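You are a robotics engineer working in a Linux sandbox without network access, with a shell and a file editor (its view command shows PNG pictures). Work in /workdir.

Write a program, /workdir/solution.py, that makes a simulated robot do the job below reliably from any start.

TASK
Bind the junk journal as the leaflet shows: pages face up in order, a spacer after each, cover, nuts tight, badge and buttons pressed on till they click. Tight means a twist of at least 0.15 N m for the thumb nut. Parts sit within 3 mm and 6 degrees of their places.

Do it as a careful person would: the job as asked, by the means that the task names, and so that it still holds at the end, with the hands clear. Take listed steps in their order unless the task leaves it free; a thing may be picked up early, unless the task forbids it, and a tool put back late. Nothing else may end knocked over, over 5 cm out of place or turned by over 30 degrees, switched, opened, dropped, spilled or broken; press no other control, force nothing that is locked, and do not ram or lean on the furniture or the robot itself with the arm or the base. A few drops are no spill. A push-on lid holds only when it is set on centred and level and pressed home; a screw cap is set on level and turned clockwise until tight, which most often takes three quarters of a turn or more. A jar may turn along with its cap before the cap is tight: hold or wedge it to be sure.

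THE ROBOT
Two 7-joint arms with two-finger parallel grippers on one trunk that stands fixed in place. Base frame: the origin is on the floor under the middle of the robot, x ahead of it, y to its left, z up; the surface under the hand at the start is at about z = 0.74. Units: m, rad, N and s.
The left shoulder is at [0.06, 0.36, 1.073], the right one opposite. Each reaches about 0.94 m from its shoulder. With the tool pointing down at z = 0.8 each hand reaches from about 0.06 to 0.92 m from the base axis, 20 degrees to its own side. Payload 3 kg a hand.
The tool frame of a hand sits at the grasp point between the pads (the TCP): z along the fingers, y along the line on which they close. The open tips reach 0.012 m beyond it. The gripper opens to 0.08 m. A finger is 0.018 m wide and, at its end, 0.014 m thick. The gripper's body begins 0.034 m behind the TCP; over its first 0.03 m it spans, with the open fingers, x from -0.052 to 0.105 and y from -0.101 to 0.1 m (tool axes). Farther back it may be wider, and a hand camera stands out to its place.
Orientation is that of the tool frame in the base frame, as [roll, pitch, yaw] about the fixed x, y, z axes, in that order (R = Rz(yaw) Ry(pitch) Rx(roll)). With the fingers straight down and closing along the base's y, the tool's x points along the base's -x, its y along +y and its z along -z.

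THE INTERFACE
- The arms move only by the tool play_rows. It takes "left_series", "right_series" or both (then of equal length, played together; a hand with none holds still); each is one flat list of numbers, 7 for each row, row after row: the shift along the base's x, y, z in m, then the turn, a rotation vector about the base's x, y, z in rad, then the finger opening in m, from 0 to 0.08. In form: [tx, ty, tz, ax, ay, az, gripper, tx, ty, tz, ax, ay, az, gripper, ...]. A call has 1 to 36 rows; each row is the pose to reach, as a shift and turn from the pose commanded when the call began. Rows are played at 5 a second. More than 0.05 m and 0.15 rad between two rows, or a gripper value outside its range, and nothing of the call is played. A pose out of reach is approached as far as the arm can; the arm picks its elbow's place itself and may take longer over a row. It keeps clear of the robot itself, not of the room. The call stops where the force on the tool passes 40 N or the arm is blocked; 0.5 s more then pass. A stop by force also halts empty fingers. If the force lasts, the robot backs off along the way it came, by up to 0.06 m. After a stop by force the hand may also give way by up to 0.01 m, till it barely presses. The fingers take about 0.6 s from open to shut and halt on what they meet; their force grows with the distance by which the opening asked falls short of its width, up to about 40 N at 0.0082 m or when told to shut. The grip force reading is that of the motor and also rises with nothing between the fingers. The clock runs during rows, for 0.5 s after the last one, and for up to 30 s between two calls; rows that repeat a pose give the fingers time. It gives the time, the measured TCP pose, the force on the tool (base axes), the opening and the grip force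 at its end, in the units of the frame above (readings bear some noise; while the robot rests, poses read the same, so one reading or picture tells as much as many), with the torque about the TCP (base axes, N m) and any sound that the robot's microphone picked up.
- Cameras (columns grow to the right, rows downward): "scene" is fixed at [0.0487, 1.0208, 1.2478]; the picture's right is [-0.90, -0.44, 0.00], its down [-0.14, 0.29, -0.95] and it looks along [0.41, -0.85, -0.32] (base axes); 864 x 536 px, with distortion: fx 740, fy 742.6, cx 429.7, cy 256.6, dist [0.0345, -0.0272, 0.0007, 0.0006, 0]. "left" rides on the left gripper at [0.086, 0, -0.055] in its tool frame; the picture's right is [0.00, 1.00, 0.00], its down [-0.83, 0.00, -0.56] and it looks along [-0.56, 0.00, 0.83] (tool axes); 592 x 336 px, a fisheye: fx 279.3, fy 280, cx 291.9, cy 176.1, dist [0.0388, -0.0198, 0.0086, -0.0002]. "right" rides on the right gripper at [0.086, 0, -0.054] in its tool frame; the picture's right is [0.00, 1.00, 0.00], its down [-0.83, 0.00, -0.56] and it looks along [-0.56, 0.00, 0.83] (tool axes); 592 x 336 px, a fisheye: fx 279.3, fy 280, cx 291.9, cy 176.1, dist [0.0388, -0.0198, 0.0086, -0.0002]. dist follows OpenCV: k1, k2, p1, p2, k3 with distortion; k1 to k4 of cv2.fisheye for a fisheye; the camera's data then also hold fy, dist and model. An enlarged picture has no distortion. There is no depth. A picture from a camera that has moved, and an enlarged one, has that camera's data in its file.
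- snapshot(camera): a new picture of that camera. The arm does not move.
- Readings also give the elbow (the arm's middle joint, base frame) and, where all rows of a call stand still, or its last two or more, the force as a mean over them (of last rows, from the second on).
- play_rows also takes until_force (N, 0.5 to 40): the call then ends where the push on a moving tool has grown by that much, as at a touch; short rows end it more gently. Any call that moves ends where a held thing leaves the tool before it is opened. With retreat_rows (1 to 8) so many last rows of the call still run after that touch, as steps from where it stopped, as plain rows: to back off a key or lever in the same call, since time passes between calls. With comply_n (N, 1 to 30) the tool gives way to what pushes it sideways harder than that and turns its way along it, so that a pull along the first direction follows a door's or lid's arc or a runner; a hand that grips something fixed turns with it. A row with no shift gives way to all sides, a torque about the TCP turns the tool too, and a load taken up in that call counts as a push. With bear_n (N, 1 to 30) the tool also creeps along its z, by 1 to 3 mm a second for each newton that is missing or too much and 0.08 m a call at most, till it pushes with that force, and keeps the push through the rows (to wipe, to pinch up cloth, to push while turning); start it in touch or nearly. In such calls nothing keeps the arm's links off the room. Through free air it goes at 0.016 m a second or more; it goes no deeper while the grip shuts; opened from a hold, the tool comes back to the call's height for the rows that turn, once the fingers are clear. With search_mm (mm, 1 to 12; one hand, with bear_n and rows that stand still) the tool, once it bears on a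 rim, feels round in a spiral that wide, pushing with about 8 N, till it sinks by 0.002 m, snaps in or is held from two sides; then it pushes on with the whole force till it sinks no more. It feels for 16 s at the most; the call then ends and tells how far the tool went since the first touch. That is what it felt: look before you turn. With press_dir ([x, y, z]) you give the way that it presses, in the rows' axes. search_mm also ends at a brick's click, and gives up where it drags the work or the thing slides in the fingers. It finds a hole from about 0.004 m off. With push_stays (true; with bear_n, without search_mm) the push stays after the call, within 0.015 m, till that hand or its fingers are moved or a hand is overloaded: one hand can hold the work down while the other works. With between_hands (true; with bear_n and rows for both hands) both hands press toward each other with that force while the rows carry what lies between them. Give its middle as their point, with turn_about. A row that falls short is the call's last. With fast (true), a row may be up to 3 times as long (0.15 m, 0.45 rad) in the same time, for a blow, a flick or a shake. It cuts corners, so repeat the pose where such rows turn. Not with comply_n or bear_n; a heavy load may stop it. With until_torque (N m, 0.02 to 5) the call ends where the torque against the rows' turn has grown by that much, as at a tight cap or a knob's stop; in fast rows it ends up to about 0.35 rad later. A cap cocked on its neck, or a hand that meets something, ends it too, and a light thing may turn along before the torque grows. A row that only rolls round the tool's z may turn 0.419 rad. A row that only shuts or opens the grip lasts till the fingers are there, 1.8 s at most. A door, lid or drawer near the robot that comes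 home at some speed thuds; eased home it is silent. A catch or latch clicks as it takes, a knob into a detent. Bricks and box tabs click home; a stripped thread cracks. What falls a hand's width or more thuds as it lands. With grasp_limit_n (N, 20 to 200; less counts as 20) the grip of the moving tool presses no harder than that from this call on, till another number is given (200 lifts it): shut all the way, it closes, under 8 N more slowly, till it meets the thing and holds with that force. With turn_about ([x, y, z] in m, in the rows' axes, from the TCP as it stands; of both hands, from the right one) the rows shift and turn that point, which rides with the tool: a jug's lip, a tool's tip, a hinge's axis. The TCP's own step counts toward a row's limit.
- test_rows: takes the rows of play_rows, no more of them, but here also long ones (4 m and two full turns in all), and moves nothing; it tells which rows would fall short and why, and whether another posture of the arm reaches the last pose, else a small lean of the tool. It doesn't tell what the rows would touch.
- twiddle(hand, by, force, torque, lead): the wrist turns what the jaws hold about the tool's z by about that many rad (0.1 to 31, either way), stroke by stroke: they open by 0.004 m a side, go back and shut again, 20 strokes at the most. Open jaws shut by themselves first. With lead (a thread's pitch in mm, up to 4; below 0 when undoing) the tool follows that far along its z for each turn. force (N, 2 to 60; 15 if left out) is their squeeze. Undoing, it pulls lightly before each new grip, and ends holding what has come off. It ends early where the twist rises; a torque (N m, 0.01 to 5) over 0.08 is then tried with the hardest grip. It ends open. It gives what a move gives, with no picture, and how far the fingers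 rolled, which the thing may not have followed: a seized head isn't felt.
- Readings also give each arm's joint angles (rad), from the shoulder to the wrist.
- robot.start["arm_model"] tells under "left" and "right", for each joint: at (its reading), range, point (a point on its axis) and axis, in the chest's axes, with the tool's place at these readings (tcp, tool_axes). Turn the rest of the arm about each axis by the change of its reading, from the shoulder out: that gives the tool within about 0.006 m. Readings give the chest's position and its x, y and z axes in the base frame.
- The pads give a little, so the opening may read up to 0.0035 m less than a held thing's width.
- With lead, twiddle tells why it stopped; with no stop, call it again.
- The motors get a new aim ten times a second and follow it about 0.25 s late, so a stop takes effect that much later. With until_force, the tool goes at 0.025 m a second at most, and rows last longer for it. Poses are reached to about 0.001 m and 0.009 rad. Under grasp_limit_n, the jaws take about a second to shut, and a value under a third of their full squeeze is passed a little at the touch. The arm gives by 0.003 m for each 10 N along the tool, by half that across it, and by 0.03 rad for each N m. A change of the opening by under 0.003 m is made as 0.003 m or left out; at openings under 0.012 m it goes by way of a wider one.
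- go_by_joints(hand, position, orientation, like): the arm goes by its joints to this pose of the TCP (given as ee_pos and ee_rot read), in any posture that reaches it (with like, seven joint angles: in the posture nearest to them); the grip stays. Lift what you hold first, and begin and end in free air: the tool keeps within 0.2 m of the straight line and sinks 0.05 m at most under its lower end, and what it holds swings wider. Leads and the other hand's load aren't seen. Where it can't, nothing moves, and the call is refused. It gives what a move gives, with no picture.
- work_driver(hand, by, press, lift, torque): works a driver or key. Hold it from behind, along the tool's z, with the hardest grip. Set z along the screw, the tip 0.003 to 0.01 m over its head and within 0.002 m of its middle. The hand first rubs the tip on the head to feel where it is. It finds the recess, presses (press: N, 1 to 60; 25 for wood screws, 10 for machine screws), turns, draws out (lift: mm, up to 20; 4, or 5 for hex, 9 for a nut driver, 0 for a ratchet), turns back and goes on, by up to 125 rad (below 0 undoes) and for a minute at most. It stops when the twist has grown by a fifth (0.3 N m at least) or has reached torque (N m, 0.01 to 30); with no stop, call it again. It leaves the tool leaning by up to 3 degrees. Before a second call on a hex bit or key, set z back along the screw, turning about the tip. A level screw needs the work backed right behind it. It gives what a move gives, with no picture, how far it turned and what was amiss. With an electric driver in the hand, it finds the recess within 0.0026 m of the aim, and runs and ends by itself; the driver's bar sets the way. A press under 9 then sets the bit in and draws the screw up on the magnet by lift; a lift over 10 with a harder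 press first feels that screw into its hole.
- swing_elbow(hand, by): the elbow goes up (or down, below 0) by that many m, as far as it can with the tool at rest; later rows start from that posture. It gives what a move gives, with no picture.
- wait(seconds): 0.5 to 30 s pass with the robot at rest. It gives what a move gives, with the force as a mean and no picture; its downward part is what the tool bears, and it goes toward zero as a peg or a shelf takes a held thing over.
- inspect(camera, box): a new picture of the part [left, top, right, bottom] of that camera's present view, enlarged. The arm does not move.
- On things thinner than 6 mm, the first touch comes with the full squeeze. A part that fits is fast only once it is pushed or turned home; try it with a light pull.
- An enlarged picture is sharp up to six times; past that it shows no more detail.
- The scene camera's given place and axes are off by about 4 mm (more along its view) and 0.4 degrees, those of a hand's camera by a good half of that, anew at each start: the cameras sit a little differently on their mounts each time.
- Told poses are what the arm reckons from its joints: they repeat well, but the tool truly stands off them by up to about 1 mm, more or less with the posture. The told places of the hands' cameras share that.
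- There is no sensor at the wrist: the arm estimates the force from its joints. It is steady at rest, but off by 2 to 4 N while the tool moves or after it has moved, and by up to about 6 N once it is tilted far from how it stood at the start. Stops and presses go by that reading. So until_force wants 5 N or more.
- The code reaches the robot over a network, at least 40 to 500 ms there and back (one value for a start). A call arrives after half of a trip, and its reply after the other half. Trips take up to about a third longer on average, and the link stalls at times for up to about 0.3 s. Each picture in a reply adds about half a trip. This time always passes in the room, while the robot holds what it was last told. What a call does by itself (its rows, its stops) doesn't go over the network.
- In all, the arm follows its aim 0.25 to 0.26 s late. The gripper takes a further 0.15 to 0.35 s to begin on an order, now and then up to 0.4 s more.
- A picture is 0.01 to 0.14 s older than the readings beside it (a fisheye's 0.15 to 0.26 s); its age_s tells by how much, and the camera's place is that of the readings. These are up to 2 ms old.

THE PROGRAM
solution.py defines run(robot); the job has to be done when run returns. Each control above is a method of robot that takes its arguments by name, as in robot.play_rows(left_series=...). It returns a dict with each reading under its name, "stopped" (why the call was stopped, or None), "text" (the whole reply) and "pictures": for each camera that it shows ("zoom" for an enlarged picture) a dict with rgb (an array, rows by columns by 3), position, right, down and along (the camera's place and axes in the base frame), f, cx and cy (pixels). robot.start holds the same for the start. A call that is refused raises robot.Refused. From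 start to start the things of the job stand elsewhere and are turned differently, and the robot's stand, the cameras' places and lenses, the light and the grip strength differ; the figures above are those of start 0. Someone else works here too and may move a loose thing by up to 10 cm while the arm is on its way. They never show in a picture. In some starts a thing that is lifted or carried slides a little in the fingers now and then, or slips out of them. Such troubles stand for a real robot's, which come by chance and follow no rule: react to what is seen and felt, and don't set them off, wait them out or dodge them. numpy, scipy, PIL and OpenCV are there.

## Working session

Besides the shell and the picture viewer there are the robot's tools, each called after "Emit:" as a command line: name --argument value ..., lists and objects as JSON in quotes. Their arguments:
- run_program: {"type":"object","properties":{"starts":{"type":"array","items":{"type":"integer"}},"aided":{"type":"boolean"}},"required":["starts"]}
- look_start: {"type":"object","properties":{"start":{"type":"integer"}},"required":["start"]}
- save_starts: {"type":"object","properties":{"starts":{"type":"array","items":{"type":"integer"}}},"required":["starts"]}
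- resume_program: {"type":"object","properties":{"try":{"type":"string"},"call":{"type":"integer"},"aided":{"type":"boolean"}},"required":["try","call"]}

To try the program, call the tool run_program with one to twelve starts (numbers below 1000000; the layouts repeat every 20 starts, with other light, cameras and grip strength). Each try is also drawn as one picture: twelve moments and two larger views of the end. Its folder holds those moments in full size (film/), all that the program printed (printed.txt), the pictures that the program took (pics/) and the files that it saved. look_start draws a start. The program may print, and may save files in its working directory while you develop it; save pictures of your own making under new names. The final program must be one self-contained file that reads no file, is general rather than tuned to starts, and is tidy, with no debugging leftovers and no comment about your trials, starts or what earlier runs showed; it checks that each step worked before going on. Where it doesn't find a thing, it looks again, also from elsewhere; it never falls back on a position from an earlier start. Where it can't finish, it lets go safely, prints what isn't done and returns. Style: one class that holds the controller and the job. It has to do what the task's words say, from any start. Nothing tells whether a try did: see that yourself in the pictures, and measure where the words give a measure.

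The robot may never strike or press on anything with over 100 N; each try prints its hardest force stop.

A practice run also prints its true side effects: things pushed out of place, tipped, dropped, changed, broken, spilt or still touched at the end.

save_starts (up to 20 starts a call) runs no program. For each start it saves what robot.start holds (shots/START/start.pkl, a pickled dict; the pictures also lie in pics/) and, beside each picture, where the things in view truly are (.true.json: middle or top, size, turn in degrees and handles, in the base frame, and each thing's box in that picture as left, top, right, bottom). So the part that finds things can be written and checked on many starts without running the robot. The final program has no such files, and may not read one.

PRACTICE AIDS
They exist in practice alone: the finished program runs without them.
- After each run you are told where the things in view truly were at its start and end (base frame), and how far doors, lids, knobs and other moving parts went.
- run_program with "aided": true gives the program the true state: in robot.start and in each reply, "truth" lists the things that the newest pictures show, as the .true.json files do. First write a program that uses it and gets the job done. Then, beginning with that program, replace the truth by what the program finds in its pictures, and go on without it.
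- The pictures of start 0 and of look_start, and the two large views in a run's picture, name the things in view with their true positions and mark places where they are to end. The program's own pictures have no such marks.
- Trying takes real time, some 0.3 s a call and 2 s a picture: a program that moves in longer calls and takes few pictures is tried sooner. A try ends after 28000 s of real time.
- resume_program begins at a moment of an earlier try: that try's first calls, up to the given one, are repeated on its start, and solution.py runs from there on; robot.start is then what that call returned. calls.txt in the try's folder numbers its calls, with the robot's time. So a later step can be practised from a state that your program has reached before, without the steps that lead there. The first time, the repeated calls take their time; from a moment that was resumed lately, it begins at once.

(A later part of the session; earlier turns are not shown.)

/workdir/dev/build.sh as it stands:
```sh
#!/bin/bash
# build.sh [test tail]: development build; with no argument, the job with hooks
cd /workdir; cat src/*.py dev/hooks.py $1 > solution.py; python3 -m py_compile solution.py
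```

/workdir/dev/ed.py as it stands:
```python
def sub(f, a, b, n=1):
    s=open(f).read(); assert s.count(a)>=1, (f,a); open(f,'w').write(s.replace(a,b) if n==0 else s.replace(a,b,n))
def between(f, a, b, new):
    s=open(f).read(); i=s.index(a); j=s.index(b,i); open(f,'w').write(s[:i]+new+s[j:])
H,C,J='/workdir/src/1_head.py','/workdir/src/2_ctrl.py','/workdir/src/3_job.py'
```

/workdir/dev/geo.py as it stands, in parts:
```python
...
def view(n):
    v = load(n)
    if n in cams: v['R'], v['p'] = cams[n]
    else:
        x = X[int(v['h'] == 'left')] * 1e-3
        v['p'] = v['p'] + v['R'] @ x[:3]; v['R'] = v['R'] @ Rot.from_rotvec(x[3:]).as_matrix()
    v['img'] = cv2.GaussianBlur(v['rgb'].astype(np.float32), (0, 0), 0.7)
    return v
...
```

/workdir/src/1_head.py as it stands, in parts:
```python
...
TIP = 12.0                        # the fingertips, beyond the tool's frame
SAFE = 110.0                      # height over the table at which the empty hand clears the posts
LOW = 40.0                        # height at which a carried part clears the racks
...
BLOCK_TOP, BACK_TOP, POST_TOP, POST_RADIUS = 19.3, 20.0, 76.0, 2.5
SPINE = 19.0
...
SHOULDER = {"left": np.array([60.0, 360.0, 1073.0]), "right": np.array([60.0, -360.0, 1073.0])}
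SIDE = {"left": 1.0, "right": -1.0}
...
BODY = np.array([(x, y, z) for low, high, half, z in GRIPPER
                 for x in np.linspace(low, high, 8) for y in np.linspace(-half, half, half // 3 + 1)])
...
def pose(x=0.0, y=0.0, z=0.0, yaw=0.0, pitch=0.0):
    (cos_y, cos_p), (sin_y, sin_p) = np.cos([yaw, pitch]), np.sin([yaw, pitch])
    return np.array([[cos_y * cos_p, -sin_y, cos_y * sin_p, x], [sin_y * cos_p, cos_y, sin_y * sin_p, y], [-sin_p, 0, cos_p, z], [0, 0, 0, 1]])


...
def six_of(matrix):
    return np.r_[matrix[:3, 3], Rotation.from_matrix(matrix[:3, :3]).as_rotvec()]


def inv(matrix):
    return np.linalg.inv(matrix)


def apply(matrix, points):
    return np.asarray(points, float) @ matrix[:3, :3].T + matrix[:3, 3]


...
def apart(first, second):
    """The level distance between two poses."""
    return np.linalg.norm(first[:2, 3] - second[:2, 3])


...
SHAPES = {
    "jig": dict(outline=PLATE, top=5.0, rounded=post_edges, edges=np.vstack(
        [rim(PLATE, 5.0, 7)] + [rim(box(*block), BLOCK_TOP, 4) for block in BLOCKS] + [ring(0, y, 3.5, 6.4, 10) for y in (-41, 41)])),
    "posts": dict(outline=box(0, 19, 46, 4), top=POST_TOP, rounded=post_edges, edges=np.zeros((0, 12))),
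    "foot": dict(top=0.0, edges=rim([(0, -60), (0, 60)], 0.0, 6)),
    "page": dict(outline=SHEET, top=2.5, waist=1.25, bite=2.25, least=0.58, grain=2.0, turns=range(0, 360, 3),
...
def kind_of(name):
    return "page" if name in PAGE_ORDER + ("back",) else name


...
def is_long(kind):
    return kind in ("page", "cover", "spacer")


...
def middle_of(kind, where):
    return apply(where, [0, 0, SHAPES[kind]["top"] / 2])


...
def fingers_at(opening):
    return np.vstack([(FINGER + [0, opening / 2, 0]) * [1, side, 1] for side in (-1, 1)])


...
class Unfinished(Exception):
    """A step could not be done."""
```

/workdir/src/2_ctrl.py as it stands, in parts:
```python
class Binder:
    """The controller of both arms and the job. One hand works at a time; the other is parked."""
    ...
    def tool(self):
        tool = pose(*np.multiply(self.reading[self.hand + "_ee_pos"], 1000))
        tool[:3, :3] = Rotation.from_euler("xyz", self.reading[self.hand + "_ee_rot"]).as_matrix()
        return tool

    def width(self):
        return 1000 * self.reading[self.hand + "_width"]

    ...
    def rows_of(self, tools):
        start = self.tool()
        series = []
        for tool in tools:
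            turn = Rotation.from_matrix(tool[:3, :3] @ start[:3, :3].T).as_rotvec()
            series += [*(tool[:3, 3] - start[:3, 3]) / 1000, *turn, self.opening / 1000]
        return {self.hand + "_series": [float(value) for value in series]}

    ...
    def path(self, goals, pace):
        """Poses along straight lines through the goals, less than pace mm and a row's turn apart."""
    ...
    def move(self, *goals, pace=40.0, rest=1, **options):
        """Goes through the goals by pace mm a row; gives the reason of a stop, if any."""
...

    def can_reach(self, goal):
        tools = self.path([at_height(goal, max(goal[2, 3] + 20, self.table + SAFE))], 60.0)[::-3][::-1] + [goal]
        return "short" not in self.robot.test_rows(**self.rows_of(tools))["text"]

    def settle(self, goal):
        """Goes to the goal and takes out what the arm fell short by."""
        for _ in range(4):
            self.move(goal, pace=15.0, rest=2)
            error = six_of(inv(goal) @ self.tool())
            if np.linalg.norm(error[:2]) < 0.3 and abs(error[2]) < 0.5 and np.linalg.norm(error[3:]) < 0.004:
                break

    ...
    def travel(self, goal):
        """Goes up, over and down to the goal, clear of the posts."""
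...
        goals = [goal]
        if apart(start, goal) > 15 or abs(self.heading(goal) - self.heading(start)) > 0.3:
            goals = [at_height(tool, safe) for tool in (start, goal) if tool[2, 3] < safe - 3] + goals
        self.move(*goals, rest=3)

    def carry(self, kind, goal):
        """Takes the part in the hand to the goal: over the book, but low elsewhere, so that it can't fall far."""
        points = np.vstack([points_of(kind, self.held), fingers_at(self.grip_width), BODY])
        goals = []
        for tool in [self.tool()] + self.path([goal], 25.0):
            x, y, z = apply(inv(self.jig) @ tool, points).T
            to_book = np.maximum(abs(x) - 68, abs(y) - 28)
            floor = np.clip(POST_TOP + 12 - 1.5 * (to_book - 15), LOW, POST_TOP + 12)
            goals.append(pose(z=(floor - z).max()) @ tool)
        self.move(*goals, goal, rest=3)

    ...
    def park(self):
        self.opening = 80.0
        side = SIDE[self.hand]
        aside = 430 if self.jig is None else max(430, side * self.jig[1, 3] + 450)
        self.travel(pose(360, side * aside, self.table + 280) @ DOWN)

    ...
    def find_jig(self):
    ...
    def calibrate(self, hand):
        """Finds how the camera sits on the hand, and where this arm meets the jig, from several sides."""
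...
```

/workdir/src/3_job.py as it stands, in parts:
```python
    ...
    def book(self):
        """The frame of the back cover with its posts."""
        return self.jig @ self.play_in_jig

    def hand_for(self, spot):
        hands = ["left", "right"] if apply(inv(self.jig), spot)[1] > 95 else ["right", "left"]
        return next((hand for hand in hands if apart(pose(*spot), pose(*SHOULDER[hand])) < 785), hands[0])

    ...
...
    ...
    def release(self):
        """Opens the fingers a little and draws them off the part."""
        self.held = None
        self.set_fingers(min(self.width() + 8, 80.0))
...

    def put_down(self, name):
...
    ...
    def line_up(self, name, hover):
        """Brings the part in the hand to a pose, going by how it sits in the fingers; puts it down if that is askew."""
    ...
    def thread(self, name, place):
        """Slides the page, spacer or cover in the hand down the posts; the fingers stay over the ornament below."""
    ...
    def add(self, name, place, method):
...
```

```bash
        return next((hand for hand in hands if apart(pose(*spot), pose(*SHOULDER[hand])) < 785), hands[0])

    def look(self, spot):
        """An enlarged picture of the table round a spot, from above."""
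        self.aim(spot, 380, yaw_of(self.jig))
        return self.close_up([spot + (x, y, 0) for x, y in box(0, 0, 170, 170)])

    def find_leaflet(self):
        """Notes the nearest long straight edge behind the jig."""
        view = self.look(apply(self.jig, [100, 0, 0]))
        for x in range(120, 270, 12):
            score, foot = next(matches(view, "foot", turned(self.jig @ pose(x), range(-16, 17)), 7, 1.0))
            if score > 0.55:
                self.leaflet = inv(self.jig) @ foot
                self.note("leaflet", six_of(self.leaflet), score)
                return

    def is_loose(self, name, where):
        """Whether something seen there can be a loose part: no drawing on the leaflet, and none that is fitted."""
        middle = middle_of(kind_of(name), inv(self.book()) @ where)
        drawn = middle[0] > 145 and apply(inv(self.leaflet), middle)[0] > 0
        fitted = any(other == name and apart(place, pose(*middle)) < 6 and middle[2] < place[2, 3] + 8 for other, place in self.fitted)
        return abs(middle[1]) < ROOM - 80 and not drawn and not fitted

    def flat_parts(self, view, kind, spot):
        """The names and poses of the loose parts of a kind that lie face up round a spot."""
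        for score, where in sightings(view, kind, np.r_[spot[:2], self.table], 170):
            x, y, _ = apply(inv(self.jig), where[:3, 3])
            names = [name for name in (PAGE_ORDER if kind == "page" else [kind]) if has_colour(view, name, where)]
            self.note("  sighting", kind, names, score, six_of(inv(self.jig) @ where))
            if names and self.is_loose(names[0], where) and (abs(x) > 72 or abs(y) > 40):
                yield names[0], where

    def expect(self, name, spot):
        """Notes where to look first for a part."""
        self.hints[name].insert(0, np.r_[spot[:2], self.table])

    def find(self, name, mistaken):
        """Looks where such a part was seen, then all over the table, then closely; gives the picture and the part's pose."""
        kind = kind_of(name)
        usual = apply(self.jig, {"page": (50, 200, 0), "cover": (50, -200, 0), "spacer": (-140, 200, 0)}.get(kind, (-110, -110, 0)))
        first = (self.hints[name] + [usual])[0]
        grid = apply(self.jig, [(x, y, 0) for x in (-140, 50) for y in range(-440, 441, 220)])
        for _ in range(2):
            sweep = sorted(grid, key=lambda spot: np.linalg.norm(spot - first))
            sweep += list(apply(self.jig, [(-45, y, 0) for y in range(-330, 331, 220)]))
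            for _ in range(25):
                if not self.hints[name] and not sweep:
                    break
                spot = (self.hints[name] or sweep).pop(0)
                self.use(self.hand_for(spot))
                view = self.look(spot)
                where = self.pick_out(name, view, spot, mistaken)
                if where is not None:
                    return view, where
            self.upset.add(name)
        raise Unfinished("the %s was not found" % name)

    def pick_out(self, name, view, spot, mistaken):
        """The pose of such a part near the spot that a picture shows, if there is one; others are noted for later."""
        known = [pose(*hint) for hint in self.hints[name]]
        parts = [(other, where) for other, where in self.flat_parts(view, kind_of(name), spot)
                 if other != name or name in self.upset or sum(apart(where, wrong) < 10 for wrong in mistaken) < 2]
        mine = [where for other, where in parts if other == name]
        if name in self.upset:
            found = self.search(name, view, spot, mine, known)
            parts = [(other, where) for other, where in parts if other != name]
        else:
            found = next((where for where in mine if apart(where, pose(*spot)) < 110 and self.hand_for(where[:3, 3]) == self.hand), None)
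        for other, where in parts:
            hints = [hint for hint in self.hints[other] if apart(where, pose(*hint)) > 20]
            self.hints[other] = hints if where is found else hints + [at_height(where, self.table)[:3, 3]]
        return found

    def search(self, name, view, spot, flat, known):
        """Looks closely at what may be the part in any attitude, but for those known before; gives its pose, if it is there."""
        kind, lookout, tried = kind_of(name), self.tool(), [(where, 12) for where in known]
        for span in (0, 50, 170):
            roughs = [where for _, where in suspects(view, name, np.r_[spot[:2], self.table], span)] if span else flat
            fresh = (where for where in roughs if self.is_loose(name, where) and all(
                apart(along_sight(view, kind, where, other[2, 3]), other) > gap for other, gap in tried))
            for rough in itertools.islice(fresh, 3 if span == 50 else 8):
                tried.append((rough, 7))
                if apart(self.tool(), lookout) > 5:
                    self.travel(lookout)
                where = self.scrutinize(name, rough)
                if where is not None:
                    return where
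        return None

    def scrutinize(self, name, rough):
        """The pose of a part in any attitude, from above and from two sides; None if it isn't that part."""
        kind = kind_of(name)
        views = [self.close_up_round(kind, rough)]
        poses = examine(views[0], kind, rough, self.table)[:4]
        share = share_of(views, kind, poses[0])
        self.note("  suspect", name, six_of(inv(self.jig) @ poses[0]), share, evidence(views, kind, poses[0]), may_be(views[0], name, poses[0]))
        if share < 0.5 or not may_be(views[0], name, poses[0]) or not self.is_loose(name, poses[0]):
            return None
        for turn in (0.8, -0.8):
            self.aim(middle_of(kind, poses[0]), 220, yaw_of(self.jig) + turn, 0.3)
            views.append(self.close_up_round(kind, poses[0]))
        fits = [*triangulate(views, kind, poses), *triangulate(views[::-1], kind, examine(views[2], kind, poses[0], self.table)[:4])]
        where = max(fits, key=lambda found: evidence(views, kind, found))
        self.note("  scrutinized", name, six_of(inv(self.jig) @ where), np.degrees(np.arccos(where[2, 2])), [share_of([view], kind, where) for view in views], evidence(views, kind, where))
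        if share_of(views, kind, where) < 0.55 or not self.is_loose(name, where):
            return None
        if kind == "spacer" and where[2, 2] < 0:
            where = where @ nudge([0, 0, SHAPES[kind]["top"], np.pi, 0, 0])
        return levelled(where) if where[2, 2] > 0.999 else where

    def pin_down(self, name, view, where):
        """The pose of a part that was seen flat from above, from a second picture close by; None if it isn't there."""
        kind = kind_of(name)
        close = self.close_up_of(kind, where, margin=12)
        turns = [0] if is_round(kind) else np.arange(-3, 3.1, 0.75)
        guesses = [guess for rise in (0, -4, 4) for guess in turned(along_sight(view, kind, where, where[2, 3] + rise), turns)]
        guess, share = locate(close, kind, guesses, 6, slack_of(kind, lean=0.05 if is_long(kind) else 0.01))
        if not is_long(kind):
            height = min(np.arange(self.table, self.table + 25, 0.5), key=lambda z: apart(
                along_sight(view, kind, where, z), along_sight(close, kind, guess, z)))
            guess = along_sight(close, kind, guess, self.table if height < self.table + 3 else height)
            guess, share = fit([close], kind, guess, slack_of(kind, height=0.05, lean=0.01))
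        self.note("pinned", name, share, six_of(inv(where) @ guess))
        if share < 0.65 or (kind == "page" and not has_colour(close, name, guess)):
            return None
        return levelled(guess) if lean_of(guess) < 0.02 else guess

    # ------------------------------------------------------------ taking parts

    def obstacles(self):
        """The jig and the book as boxes in its frame: x, y, half length, half width, top."""
        boxes = [(0, 0, 90, 50, 5), (0, 0, 68, 28, BACK_TOP)] + [(*block, BLOCK_TOP) for block in BLOCKS]
        boxes += [(x, y, 6, 6, POST_TOP + 3) for x, y in POSTS]
        for name, place in self.fitted:
            shape = SHAPES[kind_of(name)]
            boxes.append((*place[:2, 3], *np.abs(shape["outline"]).max(axis=0), place[2, 3] + shape["top"]))
            if name in ORNAMENTS:
                boxes.append((*BADGE_STUD, *np.multiply(ORNAMENTS[name], 0.5), place[2, 3] + shape["top"] + 5))
        return boxes

    def headroom(self, tool, opening=80.0):
        """How far the gripper stays from each obstacle and from the room's side; and from the leaflet that leans behind."""
        x, y, z = apply(inv(self.book()) @ tool, np.vstack([BODY, fingers_at(opening)])).T
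        gaps = [np.max([abs(x - at_x) - half_x, abs(y - at_y) - half_y, z - top], axis=0).min()
                for at_x, at_y, half_x, half_y, top in self.obstacles()]
        behind, _, up = apply(inv(self.jig @ self.leaflet) @ tool, BODY).T
        return np.array(gaps + [ROOM + 30 - abs(y).max()]), np.min(0.5 * up - behind)

    def choose_grip(self, name, view, where, blocked):
        """The grip that has most room and does most to bring the part into the hand as it is needed; None if there is none."""
        kind = kind_of(name)
        plane = pose(*middle_of(kind, where)[:2], points_of(kind, where)[:, 2].min())
        clutter = clutter_round(view, kind, where, plane)
        choices = []
        for grip, cost in grips_on(name, where, self.table):
            if not in_reach(self.hand, grip.tool) or apply(grip.tool, BODY)[:, 2].min() < self.table + 7:
                continue
            gaps, to_leaflet = self.headroom(grip.tool, grip.width + 8)
            if gaps.min() < -1.5:
                continue
            tips = [(x, side * y, TIP) for x in range(-10, 11, 2) for y in grip.width / 2 + np.arange(1, 20, 2) for side in (-1, 1)]
            cost += (30 if is_long(kind) else 100) * sample(clutter, apply(inv(plane) @ grip.tool, tips)[None, :, 1::-1] + 100).mean()
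            cost += np.interp(gaps, (-1.5, 3, 10), (20, 1.4, 0)).sum() + 0.15 * max(0, 10 - to_leaflet)
            cost += 0.7 * abs(self.heading(grip.tool) - yaw_of(self.jig))
            cost += 30 * sum(apart(grip.tool, other.tool) < 15 and abs(grip.width - other.width) < 7
                             and abs(grip.tool[:3, 1] @ other.tool[:3, 1]) > 0.9 for other in blocked)
            if not grip.ready:
                cost += (10 if is_long(kind) else 7) + 20 * unloading(kind, inv(grip.tool) @ grip.part, grip.width)[1]
            choices.append((cost, grip))
        choices.sort(key=lambda choice: choice[0])
        best = next((choice for choice in choices[:12] if self.can_reach(choice[1].tool)), choices[0] if choices else (0, None))
        self.note("grip", best[1] and (six_of(inv(self.jig) @ best[1].tool @ DOWN), best[1][2:]), best[0], len(choices), [i for i, c in enumerate(choices) if c is best])
        return best[1]

    def free_place(self, kind):
        """A place on the bare table where a part has room for the fingers on both sides."""
        spot = apply(self.jig, [-150, -130 if self.hand == "right" else -60, 0])
        plane = pose(*spot, yaw_of(self.jig))
        view = self.look(spot)
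        colours, seen = plan_view(view, plane, 170, 1.0)
        brightness = colours.sum(axis=2)
        clutter = clutter_map(view, plane, 170) + (~seen | (brightness < 0.5 * np.median(brightness[seen])))
        half_x, half_y = np.abs(SHAPES[kind]["outline"]).max(axis=0).astype(int) + (15, 32)
        crowding = cv2.blur(clutter.astype(np.float32), (2 * half_y + 1, 2 * half_x + 1))
        places = [(crowding[170 + x, 170 + y] + 2e-5 * np.hypot(x, y), x, y) for x in range(-30, 61, 10) for y in range(-110, 111, 10)]
        for _, x, y in sorted(places):
            place = plane @ pose(x, y)
            tool = place @ pose(z=TIP) @ DOWN
            if in_reach(self.hand, tool) and self.headroom(tool)[0].min() > 25:
                return place
        raise Unfinished("there is no room to put the %s down" % kind)

    def close_on(self, kind, grip):
        """Goes down round a part and grips it; tells whether it is held."""
        shape = SHAPES[kind]
        self.settle(before(grip.tool, max(15, self.table + TIP + 28 - grip.tool[2, 3])))
        left = self.lower(grip.tool)
        self.note("  left over", left)
        if left > max(1.5, shape["top"] - shape["waist"] + shape["bite"] - 2.6):
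            return False
        if self.reading["stopped"]:
            self.ease_off()
        if self.set_fingers(0.0):
            self.ease_off()
            self.set_fingers(0.0)
        self.note("  width", self.width(), self.reading[self.hand + "_finger_force"])
        if not (0.6 * grip.width if kind == "badge" else max(grip.width - 4, 0.4)) < self.width() < grip.width + 2:
            self.set_fingers(min(max(grip.width, self.width()) + 8, 80.0))
            return False
        self.held, self.grip_width = inv(self.tool()) @ grip.part, self.width()
        if is_round(kind) or kind == "spacer":
            across = self.held[1, :2]
            turn = np.arctan2(-across[0], across[1])
            self.held = self.held @ pose(yaw=turn if is_round(kind) else round(turn / np.pi) * np.pi)
        return True

    def release(self):
        """Opens the fingers a little and draws them off the part."""
        self.held = None
        self.set_fingers(min(self.width() + 8, 80.0))
        self.move(self.tool() @ pose(z=-12 - 15 * lean_of(self.tool())), pace=6.0, rest=0)

    def put_down(self, name):
        """Lays the part in the hand on its resting place, as nearly face up as it goes."""
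        kind = kind_of(name)
        tools = [unloading(kind, self.held, self.grip_width, most)[0] for most in (1.35, 0.9, 0.5)]
        goals = [self.resting_place @ pose(yaw=turn) @ tool for tool in tools for turn in sorted(np.arange(-8, 8) * np.pi / 8, key=abs)]
        goal = next((goal for goal in goals if in_reach(self.hand, goal) and abs(self.heading(goal) - yaw_of(self.jig)) < 3.2
                     and self.headroom(goal, self.grip_width + 8)[0].min() > 20 * lean_of(goal) and self.can_reach(goal)), goals[0])
        self.note("put down", six_of(inv(self.jig) @ goal @ DOWN), np.degrees(np.arccos((goal @ self.held)[2, 2])))
        self.carry(kind, pose(z=30) @ goal)
        self.lower(goal, force=6)
        self.expect(name, self.resting_place[:3, 3])
        self.release()

    def fetch(self, name):
        """Finds a part and takes it so that it can be fitted; one that lies awkwardly is first laid out anew."""
        kind, blocked, mistaken, bench = kind_of(name), [], [], None
        for _ in range(16):
            view, where = self.find(name, mistaken)
            middle = middle_of(kind, where)
            self.expect(name, middle)
            if self.hand_for(middle) != self.hand:
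                continue
            grip = self.choose_grip(name, view, where, blocked)
            if grip is None:
                mistaken += [where, where]
                continue
            if bench is None and (name in self.upset or not grip.ready):
                bench = self.free_place(kind)
            self.opening = grip.width + 8
            above = before(grip.tool, 45)
            self.travel(above)
            if np.linalg.norm(six_of(inv(above) @ self.tool()) * [1, 1, 1, 50, 50, 50]) > 6:
                blocked.append(grip)
                continue
            if name not in self.upset:
                pinned = self.pin_down(name, view, where)
                if pinned is None:
                    mistaken.append(where)
                    continue
                grip = grip._replace(tool=pinned @ inv(where) @ grip.tool, part=pinned @ inv(where) @ grip.part)
            if not self.close_on(kind, grip):
                blocked.append(grip)
                self.move(above, pace=15.0)
                continue
            self.hints[name].pop(0)
            self.resting_place = levelled(self.tool() @ self.held) if bench is None else bench
            self.lift(15, pace=5.0)
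            if grip.ready:
                return
            self.put_down(name)
            blocked, bench = [], None
        raise Unfinished("the %s could not be picked up" % name)

    def measure_hold(self, kind):
        """Where the part sits in the fingers now; None if the picture doesn't tell."""
        view = self.close_up_of(kind, self.tool() @ self.held, margin=6 if is_long(kind) else 10)
        guess = view["tool"] @ self.held
        where, share = fit([view], kind, guess, slack_of(kind) if is_long(kind) else slack_of(kind, 2.0, 0.1, 0.03))
        if share < 0.92:
            guesses = [guess @ pose(z=drop, pitch=pitch) for drop in (0, 2, -2, -4) for pitch in np.radians(sorted(range(-18, 19, 3), key=abs))]
            other = locate(view, kind, guesses, 10, slack_of(kind) if is_long(kind) else slack_of(kind, 2.0, 1.0, 0.03))
            if clearness(view, kind, other[0]) > clearness(view, kind, where) + 0.04:
                where, share = other
        self.note("held", six_of(DOWN @ inv(view["tool"]) @ where) * [1, 1, 1, 57.3, 57.3, 57.3], share, clearness(view, kind, where))
        return inv(view["tool"]) @ where if share > 0.7 else None

    def line_up(self, name, hover):
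        """Brings the part in the hand to a pose, going by how it sits in the fingers; puts it down if that is askew."""
        kind = kind_of(name)
        if apart(self.tool() @ self.held, hover) > 10 or lean_of(self.tool() @ self.held) > 0.05:
            self.carry(kind, at_height(hover, self.table + POST_TOP + 14) @ inv(self.held))
        for look in range(3):
            last, held = self.held, self.measure_hold(kind)
            self.held = last if held is None else held
            if held is None or lean_of(held) > 0.15 or abs(held[0, 3]) > (16 if is_long(kind) else 6):
                self.put_down(name)
                return False
            change = np.linalg.norm(six_of(inv(last) @ held) * [1, 1, 1, 40, 40, 40])
            if look and change < 0.5 and np.linalg.norm((self.tool() @ held - hover)[:3, 3]) < 0.6:
                break
            self.settle(hover @ inv(held))
        return True

    # ------------------------------------------------------------ fitting parts

    def is_seen(self, name, place):
        """Looks at the book from above, notes where its posts stand, and tells whether the part lies at its place."""
        kind = kind_of(name)
        self.move(at_height(self.tool(), max(self.tool()[2, 3], self.table + POST_TOP + 18)), pace=20.0, rest=0)
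        self.opening = 80.0
        self.travel(self.jig @ OVERLOOK)
        if is_long(kind):
            view = self.close_up(apply(self.book(), [(x, y, z) for x, y in box(0, 0, 74, 34) for z in (place[2, 3], POST_TOP)]))
            posts, share = fit([view], "posts", self.book(), (0.5, 0.5, 1e-3, 1e-5, 1e-5, 0.005), reach=1.0)
            self.note("posts", six_of(inv(self.jig) @ posts), share)
            if share > 0.7:
                self.play_in_jig = levelled(inv(self.jig) @ posts)
        else:
            view = self.close_up_of(kind, self.book() @ place)
        where, share = fit([view], kind, self.book() @ place, (0.3, 0.3, 0.2, 0.002, 0.002, 0.004), reach=0.8)
        error = six_of(inv(self.book() @ place) @ where)
        self.note("seen?", name, error * [1, 1, 1, 57.3, 57.3, 57.3], share, clearness(view, kind, where))
        return share > 0.65 and np.linalg.norm(error[:3]) < 2 and (kind != "page" or has_colour(view, name, where))

    def is_felt(self, name, place):
        """Presses lightly on the spine where the part should be, and tells whether it has the right height."""
        kind = kind_of(name)
        if apart(self.tool(), self.book()) > 25:
            self.travel(self.jig @ OVERLOOK)
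        rise = self.feel(self.book() @ pose(place[0, 3], SPINE + (2 if is_long(kind) else -7), place[2, 3] + SHAPES[kind]["top"] - 0.5))
        return abs(rise) < (2.5 if kind == "spacer" else 1.4)

    def is_fitted(self, name, place):
        return (name != "spacer" and self.is_seen(name, place)) or self.is_felt(name, place)

    def set_on_posts(self, name, place, least_tips):
        """Lowers the part in the hand over the posts, as far as it goes with the fingertips least_tips over its place."""
        for _ in range(4):
            seat = self.book() @ place
            if not self.line_up(name, at_height(seat, self.table + POST_TOP + 5)):
                return False
            goal = seat @ inv(self.held)
            self.lower(at_height(goal, max(goal[2, 3] + 0.3, seat[2, 3] + least_tips + TIP)), force=8 if is_long(kind_of(name)) else 6)
            height = (self.tool() @ self.held)[2, 3] - self.table
            self.note("  down at", height, place[2, 3])
            if height < POST_TOP - 3.5:
                return True
            self.lift(7, pace=4.0)
        self.put_down(name)
        return False

    def thread(self, name, place):
        """Slides the page, spacer or cover in the hand down the posts; the fingers stay over the ornament below."""
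        if not self.set_on_posts(name, place, 6.0 if name == "spacer" else 0.3):
            return False
        self.release()
        if not self.is_fitted(name, place):
            raise Slipped
        return True

    def turn_nut(self, place, by, twist):
        """Turns the nut on its post; tells whether it met the twist."""
        # The fingertips pass over the button's stud.
        self.settle(pose(*(self.book() @ place)[:3, 3], yaw_of(self.tool() @ DOWN)) @ pose(z=7.0 + TIP) @ DOWN)
        self.reading = self.robot.twiddle(hand=self.hand, by=by, force=40, torque=twist, lead=0.8 * np.sign(by))
        self.opening = self.width()
        self.note("  twiddle", twist, six_of(inv(self.book() @ place) @ self.tool() @ DOWN), self.reading["text"].split("fingers rolled")[-1].replace("\n", " ")[:90])
        return "twist" in str(self.reading["stopped"]) or "too hard" in str(self.reading["stopped"])

    def screw_on(self, name, place):
        """Sets the nut in the hand on its post and turns it until it is tight."""
        twist = min(TWIST, TWIST_PER_GRIP * self.reading[self.hand + "_finger_force"])
        if not self.set_on_posts(name, place, 0.0):
            return False
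        self.held = None
        self.set_fingers(34.0)
        stops = 0
        for _ in range(12):
            stops += self.turn_nut(place, 3.0 if stops else 10.0, twist)
            if stops == 2:
                break
        self.release()
        if not stops:
            raise Slipped
        if stops < 2 or not self.is_fitted(name, place):
            raise Unfinished("the nut did not come down tight")
        return True

    def press_on(self, name, place):
        """Presses the badge or button in the hand onto its stud until it clicks."""
        for attempt in range(4):
            seat = self.book() @ place
            if not self.line_up(name, pose(z=11) @ seat):
                return False
            self.heard = ""
            self.lower(seat @ inv(self.held), force=6)
            self.note("  down at", six_of(inv(seat) @ self.tool() @ self.held))
            for force in (12, 21, 30):
                if "snap" not in self.heard:
                    self.play([self.tool()] * 8, bear_n=force, **({"search_mm": 3} if attempt % 2 else {}))
                    self.note("  pressed", force, six_of(inv(seat) @ self.tool() @ self.held), self.heard)
            if "snap" in self.heard:
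                self.release()
                return True
            self.lift(8, pace=4.0)
        self.put_down(name)
        return False

    def add(self, name, place, method):
        """Fetches a part and fits it by the method. One that gets away may have dropped into place; else it is sought."""
        for _ in range(8):
            self.note("=====", name)
            try:
                self.fetch(name)
                if method(name, place):
                    return
            except Slipped:
                self.note("SLIPPED", six_of(inv(self.jig) @ self.tool() @ DOWN), self.reading["stopped"])
                lost_at = self.tool()
                self.release()
                if method == self.thread and apart(lost_at, self.book() @ place) < 25 and self.is_fitted(name, place):
                    return
                self.upset.add(name)
                self.expect(name, lost_at[:3, 3])
        raise Unfinished("the %s could not be fitted" % name)

    def steps(self):
        """The parts in the leaflet's order: name, place on the book, method."""
        height = BACK_TOP
        for name in [name for page in PAGE_ORDER for name in (page, "spacer")] + ["cover"]:
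            yield name, pose(0, SPINE if name == "spacer" else 0, height), self.thread
            height += SHAPES[kind_of(name)]["top"]
        for x, y in POSTS:
            yield "nut", pose(x, y, height), self.screw_on
        yield "badge", pose(*BADGE_STUD, height), self.press_on
        for x, y in BUTTON_STUDS:
            # Turned so, the fingers pass between the nut and the badge.
            yield "button", pose(x, y, height, -0.87 * np.sign(x)), self.press_on

    def bind(self):
        steps = list(self.steps())
        try:
            self.find_jig()
            for hand in ("right", "left"):
                self.calibrate(hand)
            self.find_leaflet()
            for name, place, method in steps:
                self.add(name, place, method)
                self.fitted.append((name, place))
            print("The journal is bound.")
        except (Unfinished, self.robot.Refused) as trouble:
            names = [step[0] for step in steps[len(self.fitted):]]
            print("Stopped: %s. Not fitted: %s." % (trouble, ", ".join(names)))
            with contextlib.suppress(Slipped):
                if self.held is not None:
                    self.put_down(names[0])
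            self.held = None
        self.park()


def run(robot):
    Binder(robot).bind()
E
cd dev && python3 - <<'E'
from ed import *
sub(H,'''def jaws_of(name):''','''def before(tool, way):
    """The pose from which the tool comes down to a grip, with its fingers on both sides of the part."""
    back = np.array([0, 0, 1]) - tool[2, 1] * tool[:3, 1]
    return pose(*way * back / back[2]) @ tool


def jaws_of(name):''')
sub(C,'''        before, left = np.inf, (self.tool() - goal)[:3, 3] @ back
        while left < before - 0.8:''','''        last, left = np.inf, (self.tool() - goal)[:3, 3] @ back
        while left < last - 0.8:''')
sub(C,"            before, left = left,","            last, left = left,")
sub('/workdir/dev/hooks.py',"'stack_top': self.stack_top","'fitted': list(self.fitted)")
E
cd .. && dev/build.sh && python3 dev/names.py solution.py
```

```text
unused local corners in slab
unused local step in slab
unused local holes in slab
unused local count in slab
unused local radius in flanks
unused local sight in flanks
unused local across in flanks
unused local yaws in attitudes
unused local sides in attitudes
unused local opening in fingers_at
unused local rays in in_sight
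unused local side in in_sight
unused local seen in edge_maps
unused local xx in edge_maps
unused local xy in edge_maps
unused local yy in edge_maps
unused local slopes in edge_maps
unused local walls in matches
unused local where in turned
unused local where in misfit
unused local kind in share_of
unused local where in share_of
unused local slack in locate
unused local shape in has_colour
unused local middle in sightings
unused local span in sightings
unused local shape in sightings
unused local fine in sightings
unused local where in sightings
unused local middle in suspects
unused local z in suspects
unused local table in examine
unused local rotations in examine
unused local eye in examine
unused local middle in examine
unused local where in triangulate
unused local safe in travel
unused local where in close_up_round
unused local jig in misfit
unused local mistaken in pick_out
unused local turns in pin_down
unused local x in headroom
unused local z in headroom
unused local crowding in free_place
unused globals ['_', '_time', 'run']
unknown attrs {'note'} never read {'__init__', 'bind'}
```

```bash
cd /workdir/dev && python3 - <<'E'
from ed import *
sub(J,'''        hands = ["left", "right"] if apply(inv(self.jig), spot)[1] > 95 else ["right", "left"]
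        return next((hand for hand in hands if apart(pose(*spot), pose(*SHOULDER[hand])) < 785), hands[0])''',
'''        """The hand on that side of the jig, if it reaches so far; in doubt, the one that is at work."""
        hands = ["left", "right"] if apply(inv(self.jig), spot)[1] > 95 - 8 * SIDE[self.hand] else ["right", "left"]
        return next((hand for hand in hands if apart(pose(*spot), pose(*SHOULDER[hand])) < 780 + 10 * (hand == self.hand)), hands[0])''')
sub(J,"if method == self.thread and apart(","if is_long(kind_of(name)) and apart(")
sub(H,"SAFE = 110.0                      # height over the table at which the empty hand clears the posts","SAFE = 96.0                       # height over the table at which the empty hand clears the posts")
between(C,"    def can_reach(self, goal):","    def settle(",'''    def raised(self, tool):
        lowest = apply(tool, np.vstack([BODY, fingers_at(80)]))[:, 2].min()
        return pose(z=max(0, self.table + SAFE - lowest)) @ tool

    def can_reach(self, goal):
        tools = self.path([self.raised(goal)], 60.0)[::-3][::-1] + [goal]
        return "short" not in self.robot.test_rows(**self.rows_of(tools))["text"]

''')
between(C,"        start, safe = self.tool(), self.table + SAFE","        self.move(*goals, rest=3)",'''        start, goals = self.tool(), [goal]
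        if apart(start, goal) > 15 or np.linalg.norm(six_of(inv(start) @ goal)[3:]) > 0.3:
            goals = [self.raised(tool) for tool in (start, goal) if self.raised(tool)[2, 3] > tool[2, 3] + 3] + goals
''')
sub(C,"self.path([goal], 25.0)","self.path([goal], 35.0)")
E
cat > dropper.py <<'E'

# ======== emulated slips
import random as _rnd
NAMES = {'nut': 'thumb nut', 'button': 'bone button', 'badge': 'mask badge', 'spacer': 'spacer strip', 'cover': 'front cover'}
class Dropper:
    def __init__(self, robot, binder): self.robot, self.b, self.rows, self.truth = robot, binder, None, []
    def __getattr__(self, k): return getattr(self.robot, k)
    def inspect(self, **o):
        r = self.robot.inspect(**o); self.truth = r.get('truth', []); return r
    def test_rows(self, **o):
        r = self.robot.test_rows(**o)
        if 'short' in r['text']: self.b.note('   test_rows', r['text'][:220])
        return r
    def play_rows(self, **o):
        key = self.b.hand + '_series'; s = list(o[key]); n = len(s) // 7
        if self.b.held is None or 'until_force' in o or 'bear_n' in o:
            if self.b.held is not None: self.rows = None
            return self.robot.play_rows(**o)
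        if self.rows is None or self.rows >= n:
            if self.rows is not None: self.rows -= n
            return self.robot.play_rows(**o)
        k = self.rows; self.rows = None; s = (s + s[-7:] * 4)[:7 * (k + 3)]
        for i in range(k, k + 3): s[7 * i + 6] = min(0.08, self.b.width() / 1000 + 0.006)
        self.robot.play_rows(**{key: s})
        return self.robot.play_rows(**{key: [0.0] * 21})
_REC = open('recs.pkl', 'wb')
def _nearest(b, name, point):
    mine = [t for t in b.robot.truth if t['name'] == NAMES.get(name, name + ' page')]
    known = [np.array(p) for n, pl in b.fitted if n == name for p in [(b.book() @ pl)[:3, 3]]]
    mine = [t for t in mine if all(np.linalg.norm(np.array(t['centre']) * 1000 - k - [0, 0, 3]) > 4 for k in known)]
    return sorted(mine, key=lambda t: np.hypot(*(np.array(t['centre'][:2]) * 1000 - point[:2])))
def _tell(b, t): return 'at', apply(inv(b.jig), np.array(t['centre']) * 1000).round(1), 'tilt', t['tilt'], 'yaw', t['yaw']
_scr = Binder.scrutinize
def _scr2(self, name, rough):
    n0 = len(_VIEWS); w = _scr(self, name, rough); mine = _nearest(self, name, rough[:3, 3])
    if mine and (w is not None or np.hypot(*(np.array(mine[0]['centre'][:2]) * 1000 - rough[:2, 3])) < 20):
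        self.note('    TRUE', *_tell(self, mine[0]), 'REJECTED' if w is None else ('err', (middle_of(kind_of(name), w) - np.array(mine[0]['centre']) * 1000).round(1), round(np.degrees(np.arccos(w[2, 2])))))
    _pk.dump(('scr', name, n0, len(_VIEWS) - 1, rough, w, self.robot.truth), _REC); _REC.flush()
    return w
Binder.scrutinize = _scr2
_sea = Binder.search
def _sea2(self, name, view, spot, flat, known):
    mine = [t for t in _nearest(self, name, spot) if all(np.hypot(*(np.array(t['centre'][:2]) * 1000 - k[:2, 3])) > 12 for k in known)]
    self.note('SEARCH', name, apply(inv(self.jig), spot).round(), *(_tell(self, mine[0]) if mine else ['none']))
    _pk.dump(('sea', name, view['n'], spot, known, self.robot.truth), _REC); _REC.flush()
    self.searches += 1
    if self.searches > self.most_searches: raise Unfinished('too many searches')
    return _sea(self, name, view, spot, flat, known)
Binder.search = _sea2; Binder.searches = 0; Binder.most_searches = 1000
def exercise(robot, plan):
    b = Binder(robot); D = b.robot = Dropper(robot, b); _rnd.seed(float(robot.start['right_ee_pos'][0]))
    b.find_jig()
    for hand in ('right', 'left'): b.calibrate(hand)
    b.find_leaflet(); top = BACK_TOP
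    for name, drops in plan:
        kind = kind_of(name); left = [drops]; b.hints = {k: v for k, v in b.hints.items()}
        place = pose(0, SPINE if name == 'spacer' else 0, top)
        def method(name, place):
            if b.searches: b.note('RECOVERED', name)
            b.searches = 0; b.most_searches = 7
            if left[0]: left[0] -= 1; D.rows = _rnd.randint(1, 9)
            if is_long(kind): return b.thread(name, place)
            if not b.line_up(name, b.book() @ pose(0, -9, POST_TOP + 5)): return False
            b.put_down(name); return True
        try:
            b.searches = 0; b.add(name, place, method)
            if is_long(kind): b.fitted.append((name, place)); top += SHAPES[kind]['top']
        except Unfinished as e:
            b.note('GAVE UP', repr(e))
            if b.held is not None: b.release()
    b.park()
E
cat > t_drop.py <<'E'
def run(robot):
    exercise(robot, [('blue', 1), ('spacer', 1), ('red', 1), ('spacer', 1), ('cover', 1), ('nut', 2), ('badge', 2), ('button', 2)])
E
cd .. && dev/build.sh "dev/dropper.py dev/t_drop.py"
```

```text
(no output)
```

Emit:
run_program --starts '[400,406]' --aided true

```text
start 400: the program ran to its end; ended at 1638 s after 862 calls; force stops 0; side effects: none; picture: runs/020_start400/film.png
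truly, at the start (base frame, m): blue page middle [0.67, 0.175, 0.758], turned -90.0 degrees; spacer strip middle [0.505, 0.275, 0.757], turned -90.0 degrees; red page middle [0.67, -0.185, 0.758], turned -90.0 degrees; spacer strip middle [0.505, 0.225, 0.757], turned -90.0 degrees; yellow page middle [0.656, 0.09, 0.758], turned -94.0 degrees; spacer strip middle [0.505, 0.175, 0.757], turned -90.0 degrees; green page middle [0.655, 0.271, 0.758], turned -92.0 degrees; spacer strip middle [0.505, 0.125, 0.757], turned -90.0 degrees; purple page middle [0.68, -0.357, 0.758], turned -86.0 degrees; spacer strip middle [0.505, 0.075, 0.757], turned -90.0 degrees; front cover middle [0.675, -0.269, 0.758], turned -83.0 degrees; thumb nut middle [0.57, 0.024, 0.746], turned -37.0 degrees; thumb nut middle [0.51, -0.116, 0.746], turned -78.0 degrees; mask badge middle [0.535, -0.463, 0.744], turned -122.0 degrees; bone button middle [0.553, -0.294, 0.744], turned -8.0 degrees; bone button middle [0.434, -0.232, 0.744], turned -112.0 degrees
truly, at the end (base frame, m): blue page middle [0.63, -0.05, 0.764], turned -90.0 degrees; spacer strip middle [0.63, -0.03, 0.765], turned -90.0 degrees; red page middle [0.63, -0.049, 0.772], turned -90.0 degrees; spacer strip middle [0.504, 0.224, 0.757], turned -88.0 degrees; yellow page middle [0.656, 0.09, 0.758], turned -94.0 degrees; spacer strip middle [0.631, -0.03, 0.774], turned -90.0 degrees; green page middle [0.655, 0.271, 0.758], turned -92.0 degrees; spacer strip middle [0.505, 0.125, 0.757], turned -90.0 degrees; purple page middle [0.68, -0.357, 0.758], turned -86.0 degrees; spacer strip middle [0.597, -0.007, 0.753], turned -74.0 degrees; front cover middle [0.63, -0.049, 0.781], turned -90.0 degrees; thumb nut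 middle [0.57, 0.024, 0.746], turned -37.0 degrees; thumb nut middle [0.46, -0.171, 0.746], turned 121.0 degrees; mask badge middle [0.522, -0.207, 0.744], turned -90.0 degrees; bone button middle [0.465, -0.1, 0.744], turned -56.0 degrees; bone button middle [0.434, -0.232, 0.744], turned -112.0 degrees

start 406: the program ran to its end; ended at 1806 s after 985 calls; force stops 1, the hardest at 40 N; side effects: none; picture: runs/020_start406/film.png
truly, at the start (base frame, m): blue page middle [0.526, 0.169, 0.758], turned -84.0 degrees; spacer strip middle [0.355, 0.275, 0.757], turned -90.0 degrees; red page middle [0.52, -0.185, 0.758], turned -90.0 degrees; spacer strip middle [0.355, 0.225, 0.757], turned -90.0 degrees; yellow page middle [0.508, 0.089, 0.758], turned -91.0 degrees; spacer strip middle [0.355, 0.175, 0.757], turned -90.0 degrees; green page middle [0.537, 0.255, 0.758], turned -95.0 degrees; spacer strip middle [0.355, 0.125, 0.757], turned -90.0 degrees; purple page middle [0.509, -0.367, 0.758], turned -94.0 degrees; spacer strip middle [0.355, 0.075, 0.757], turned -90.0 degrees; front cover middle [0.515, -0.281, 0.758], turned -87.0 degrees; thumb nut middle [0.413, -0.227, 0.746], turned -26.0 degrees; thumb nut middle [0.35, -0.16, 0.746], turned 69.0 degrees; mask badge middle [0.411, -0.167, 0.744], turned 136.0 degrees; bone button middle [0.276, -0.309, 0.744], turned 45.0 degrees; bone button middle [0.405, -0.322, 0.744], turned -99.0 degrees
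truly, at the end (base frame, m): blue page middle [0.491, 0.012, 0.755], turned -88.0 degrees; spacer strip middle [0.405, 0.151, 0.748], turned -90.0 degrees; red page middle [0.317, -0.24, 0.744], turned -90.0 degrees; spacer strip middle [0.355, 0.225, 0.757], turned -90.0 degrees; yellow page middle [0.508, 0.089, 0.758], turned -91.0 degrees; spacer strip middle [0.35, 0.176, 0.757], turned -90.0 degrees; green page middle [0.537, 0.255, 0.758], turned -95.0 degrees; spacer strip middle [0.35, 0.124, 0.757], turned -93.0 degrees; purple page middle [0.509, -0.367, 0.758], turned -94.0 degrees; spacer strip middle [0.48, -0.031, 0.765], turned -90.0 degrees; front cover middle [0.48, -0.051, 0.772], turned -90.0 degrees; thumb nut middle [0.311, -0.16, 0.746], turned -136.0 degrees; thumb nut middle [0.35, -0.16, 0.746], turned 69.0 degrees; mask badge middle [0.302, -0.159, 0.756], turned -90.0 degrees; bone button middle [0.276, -0.309, 0.744], turned 45.0 degrees; bone button middle [0.301, -0.07, 0.744], turned -113.0 degrees
```

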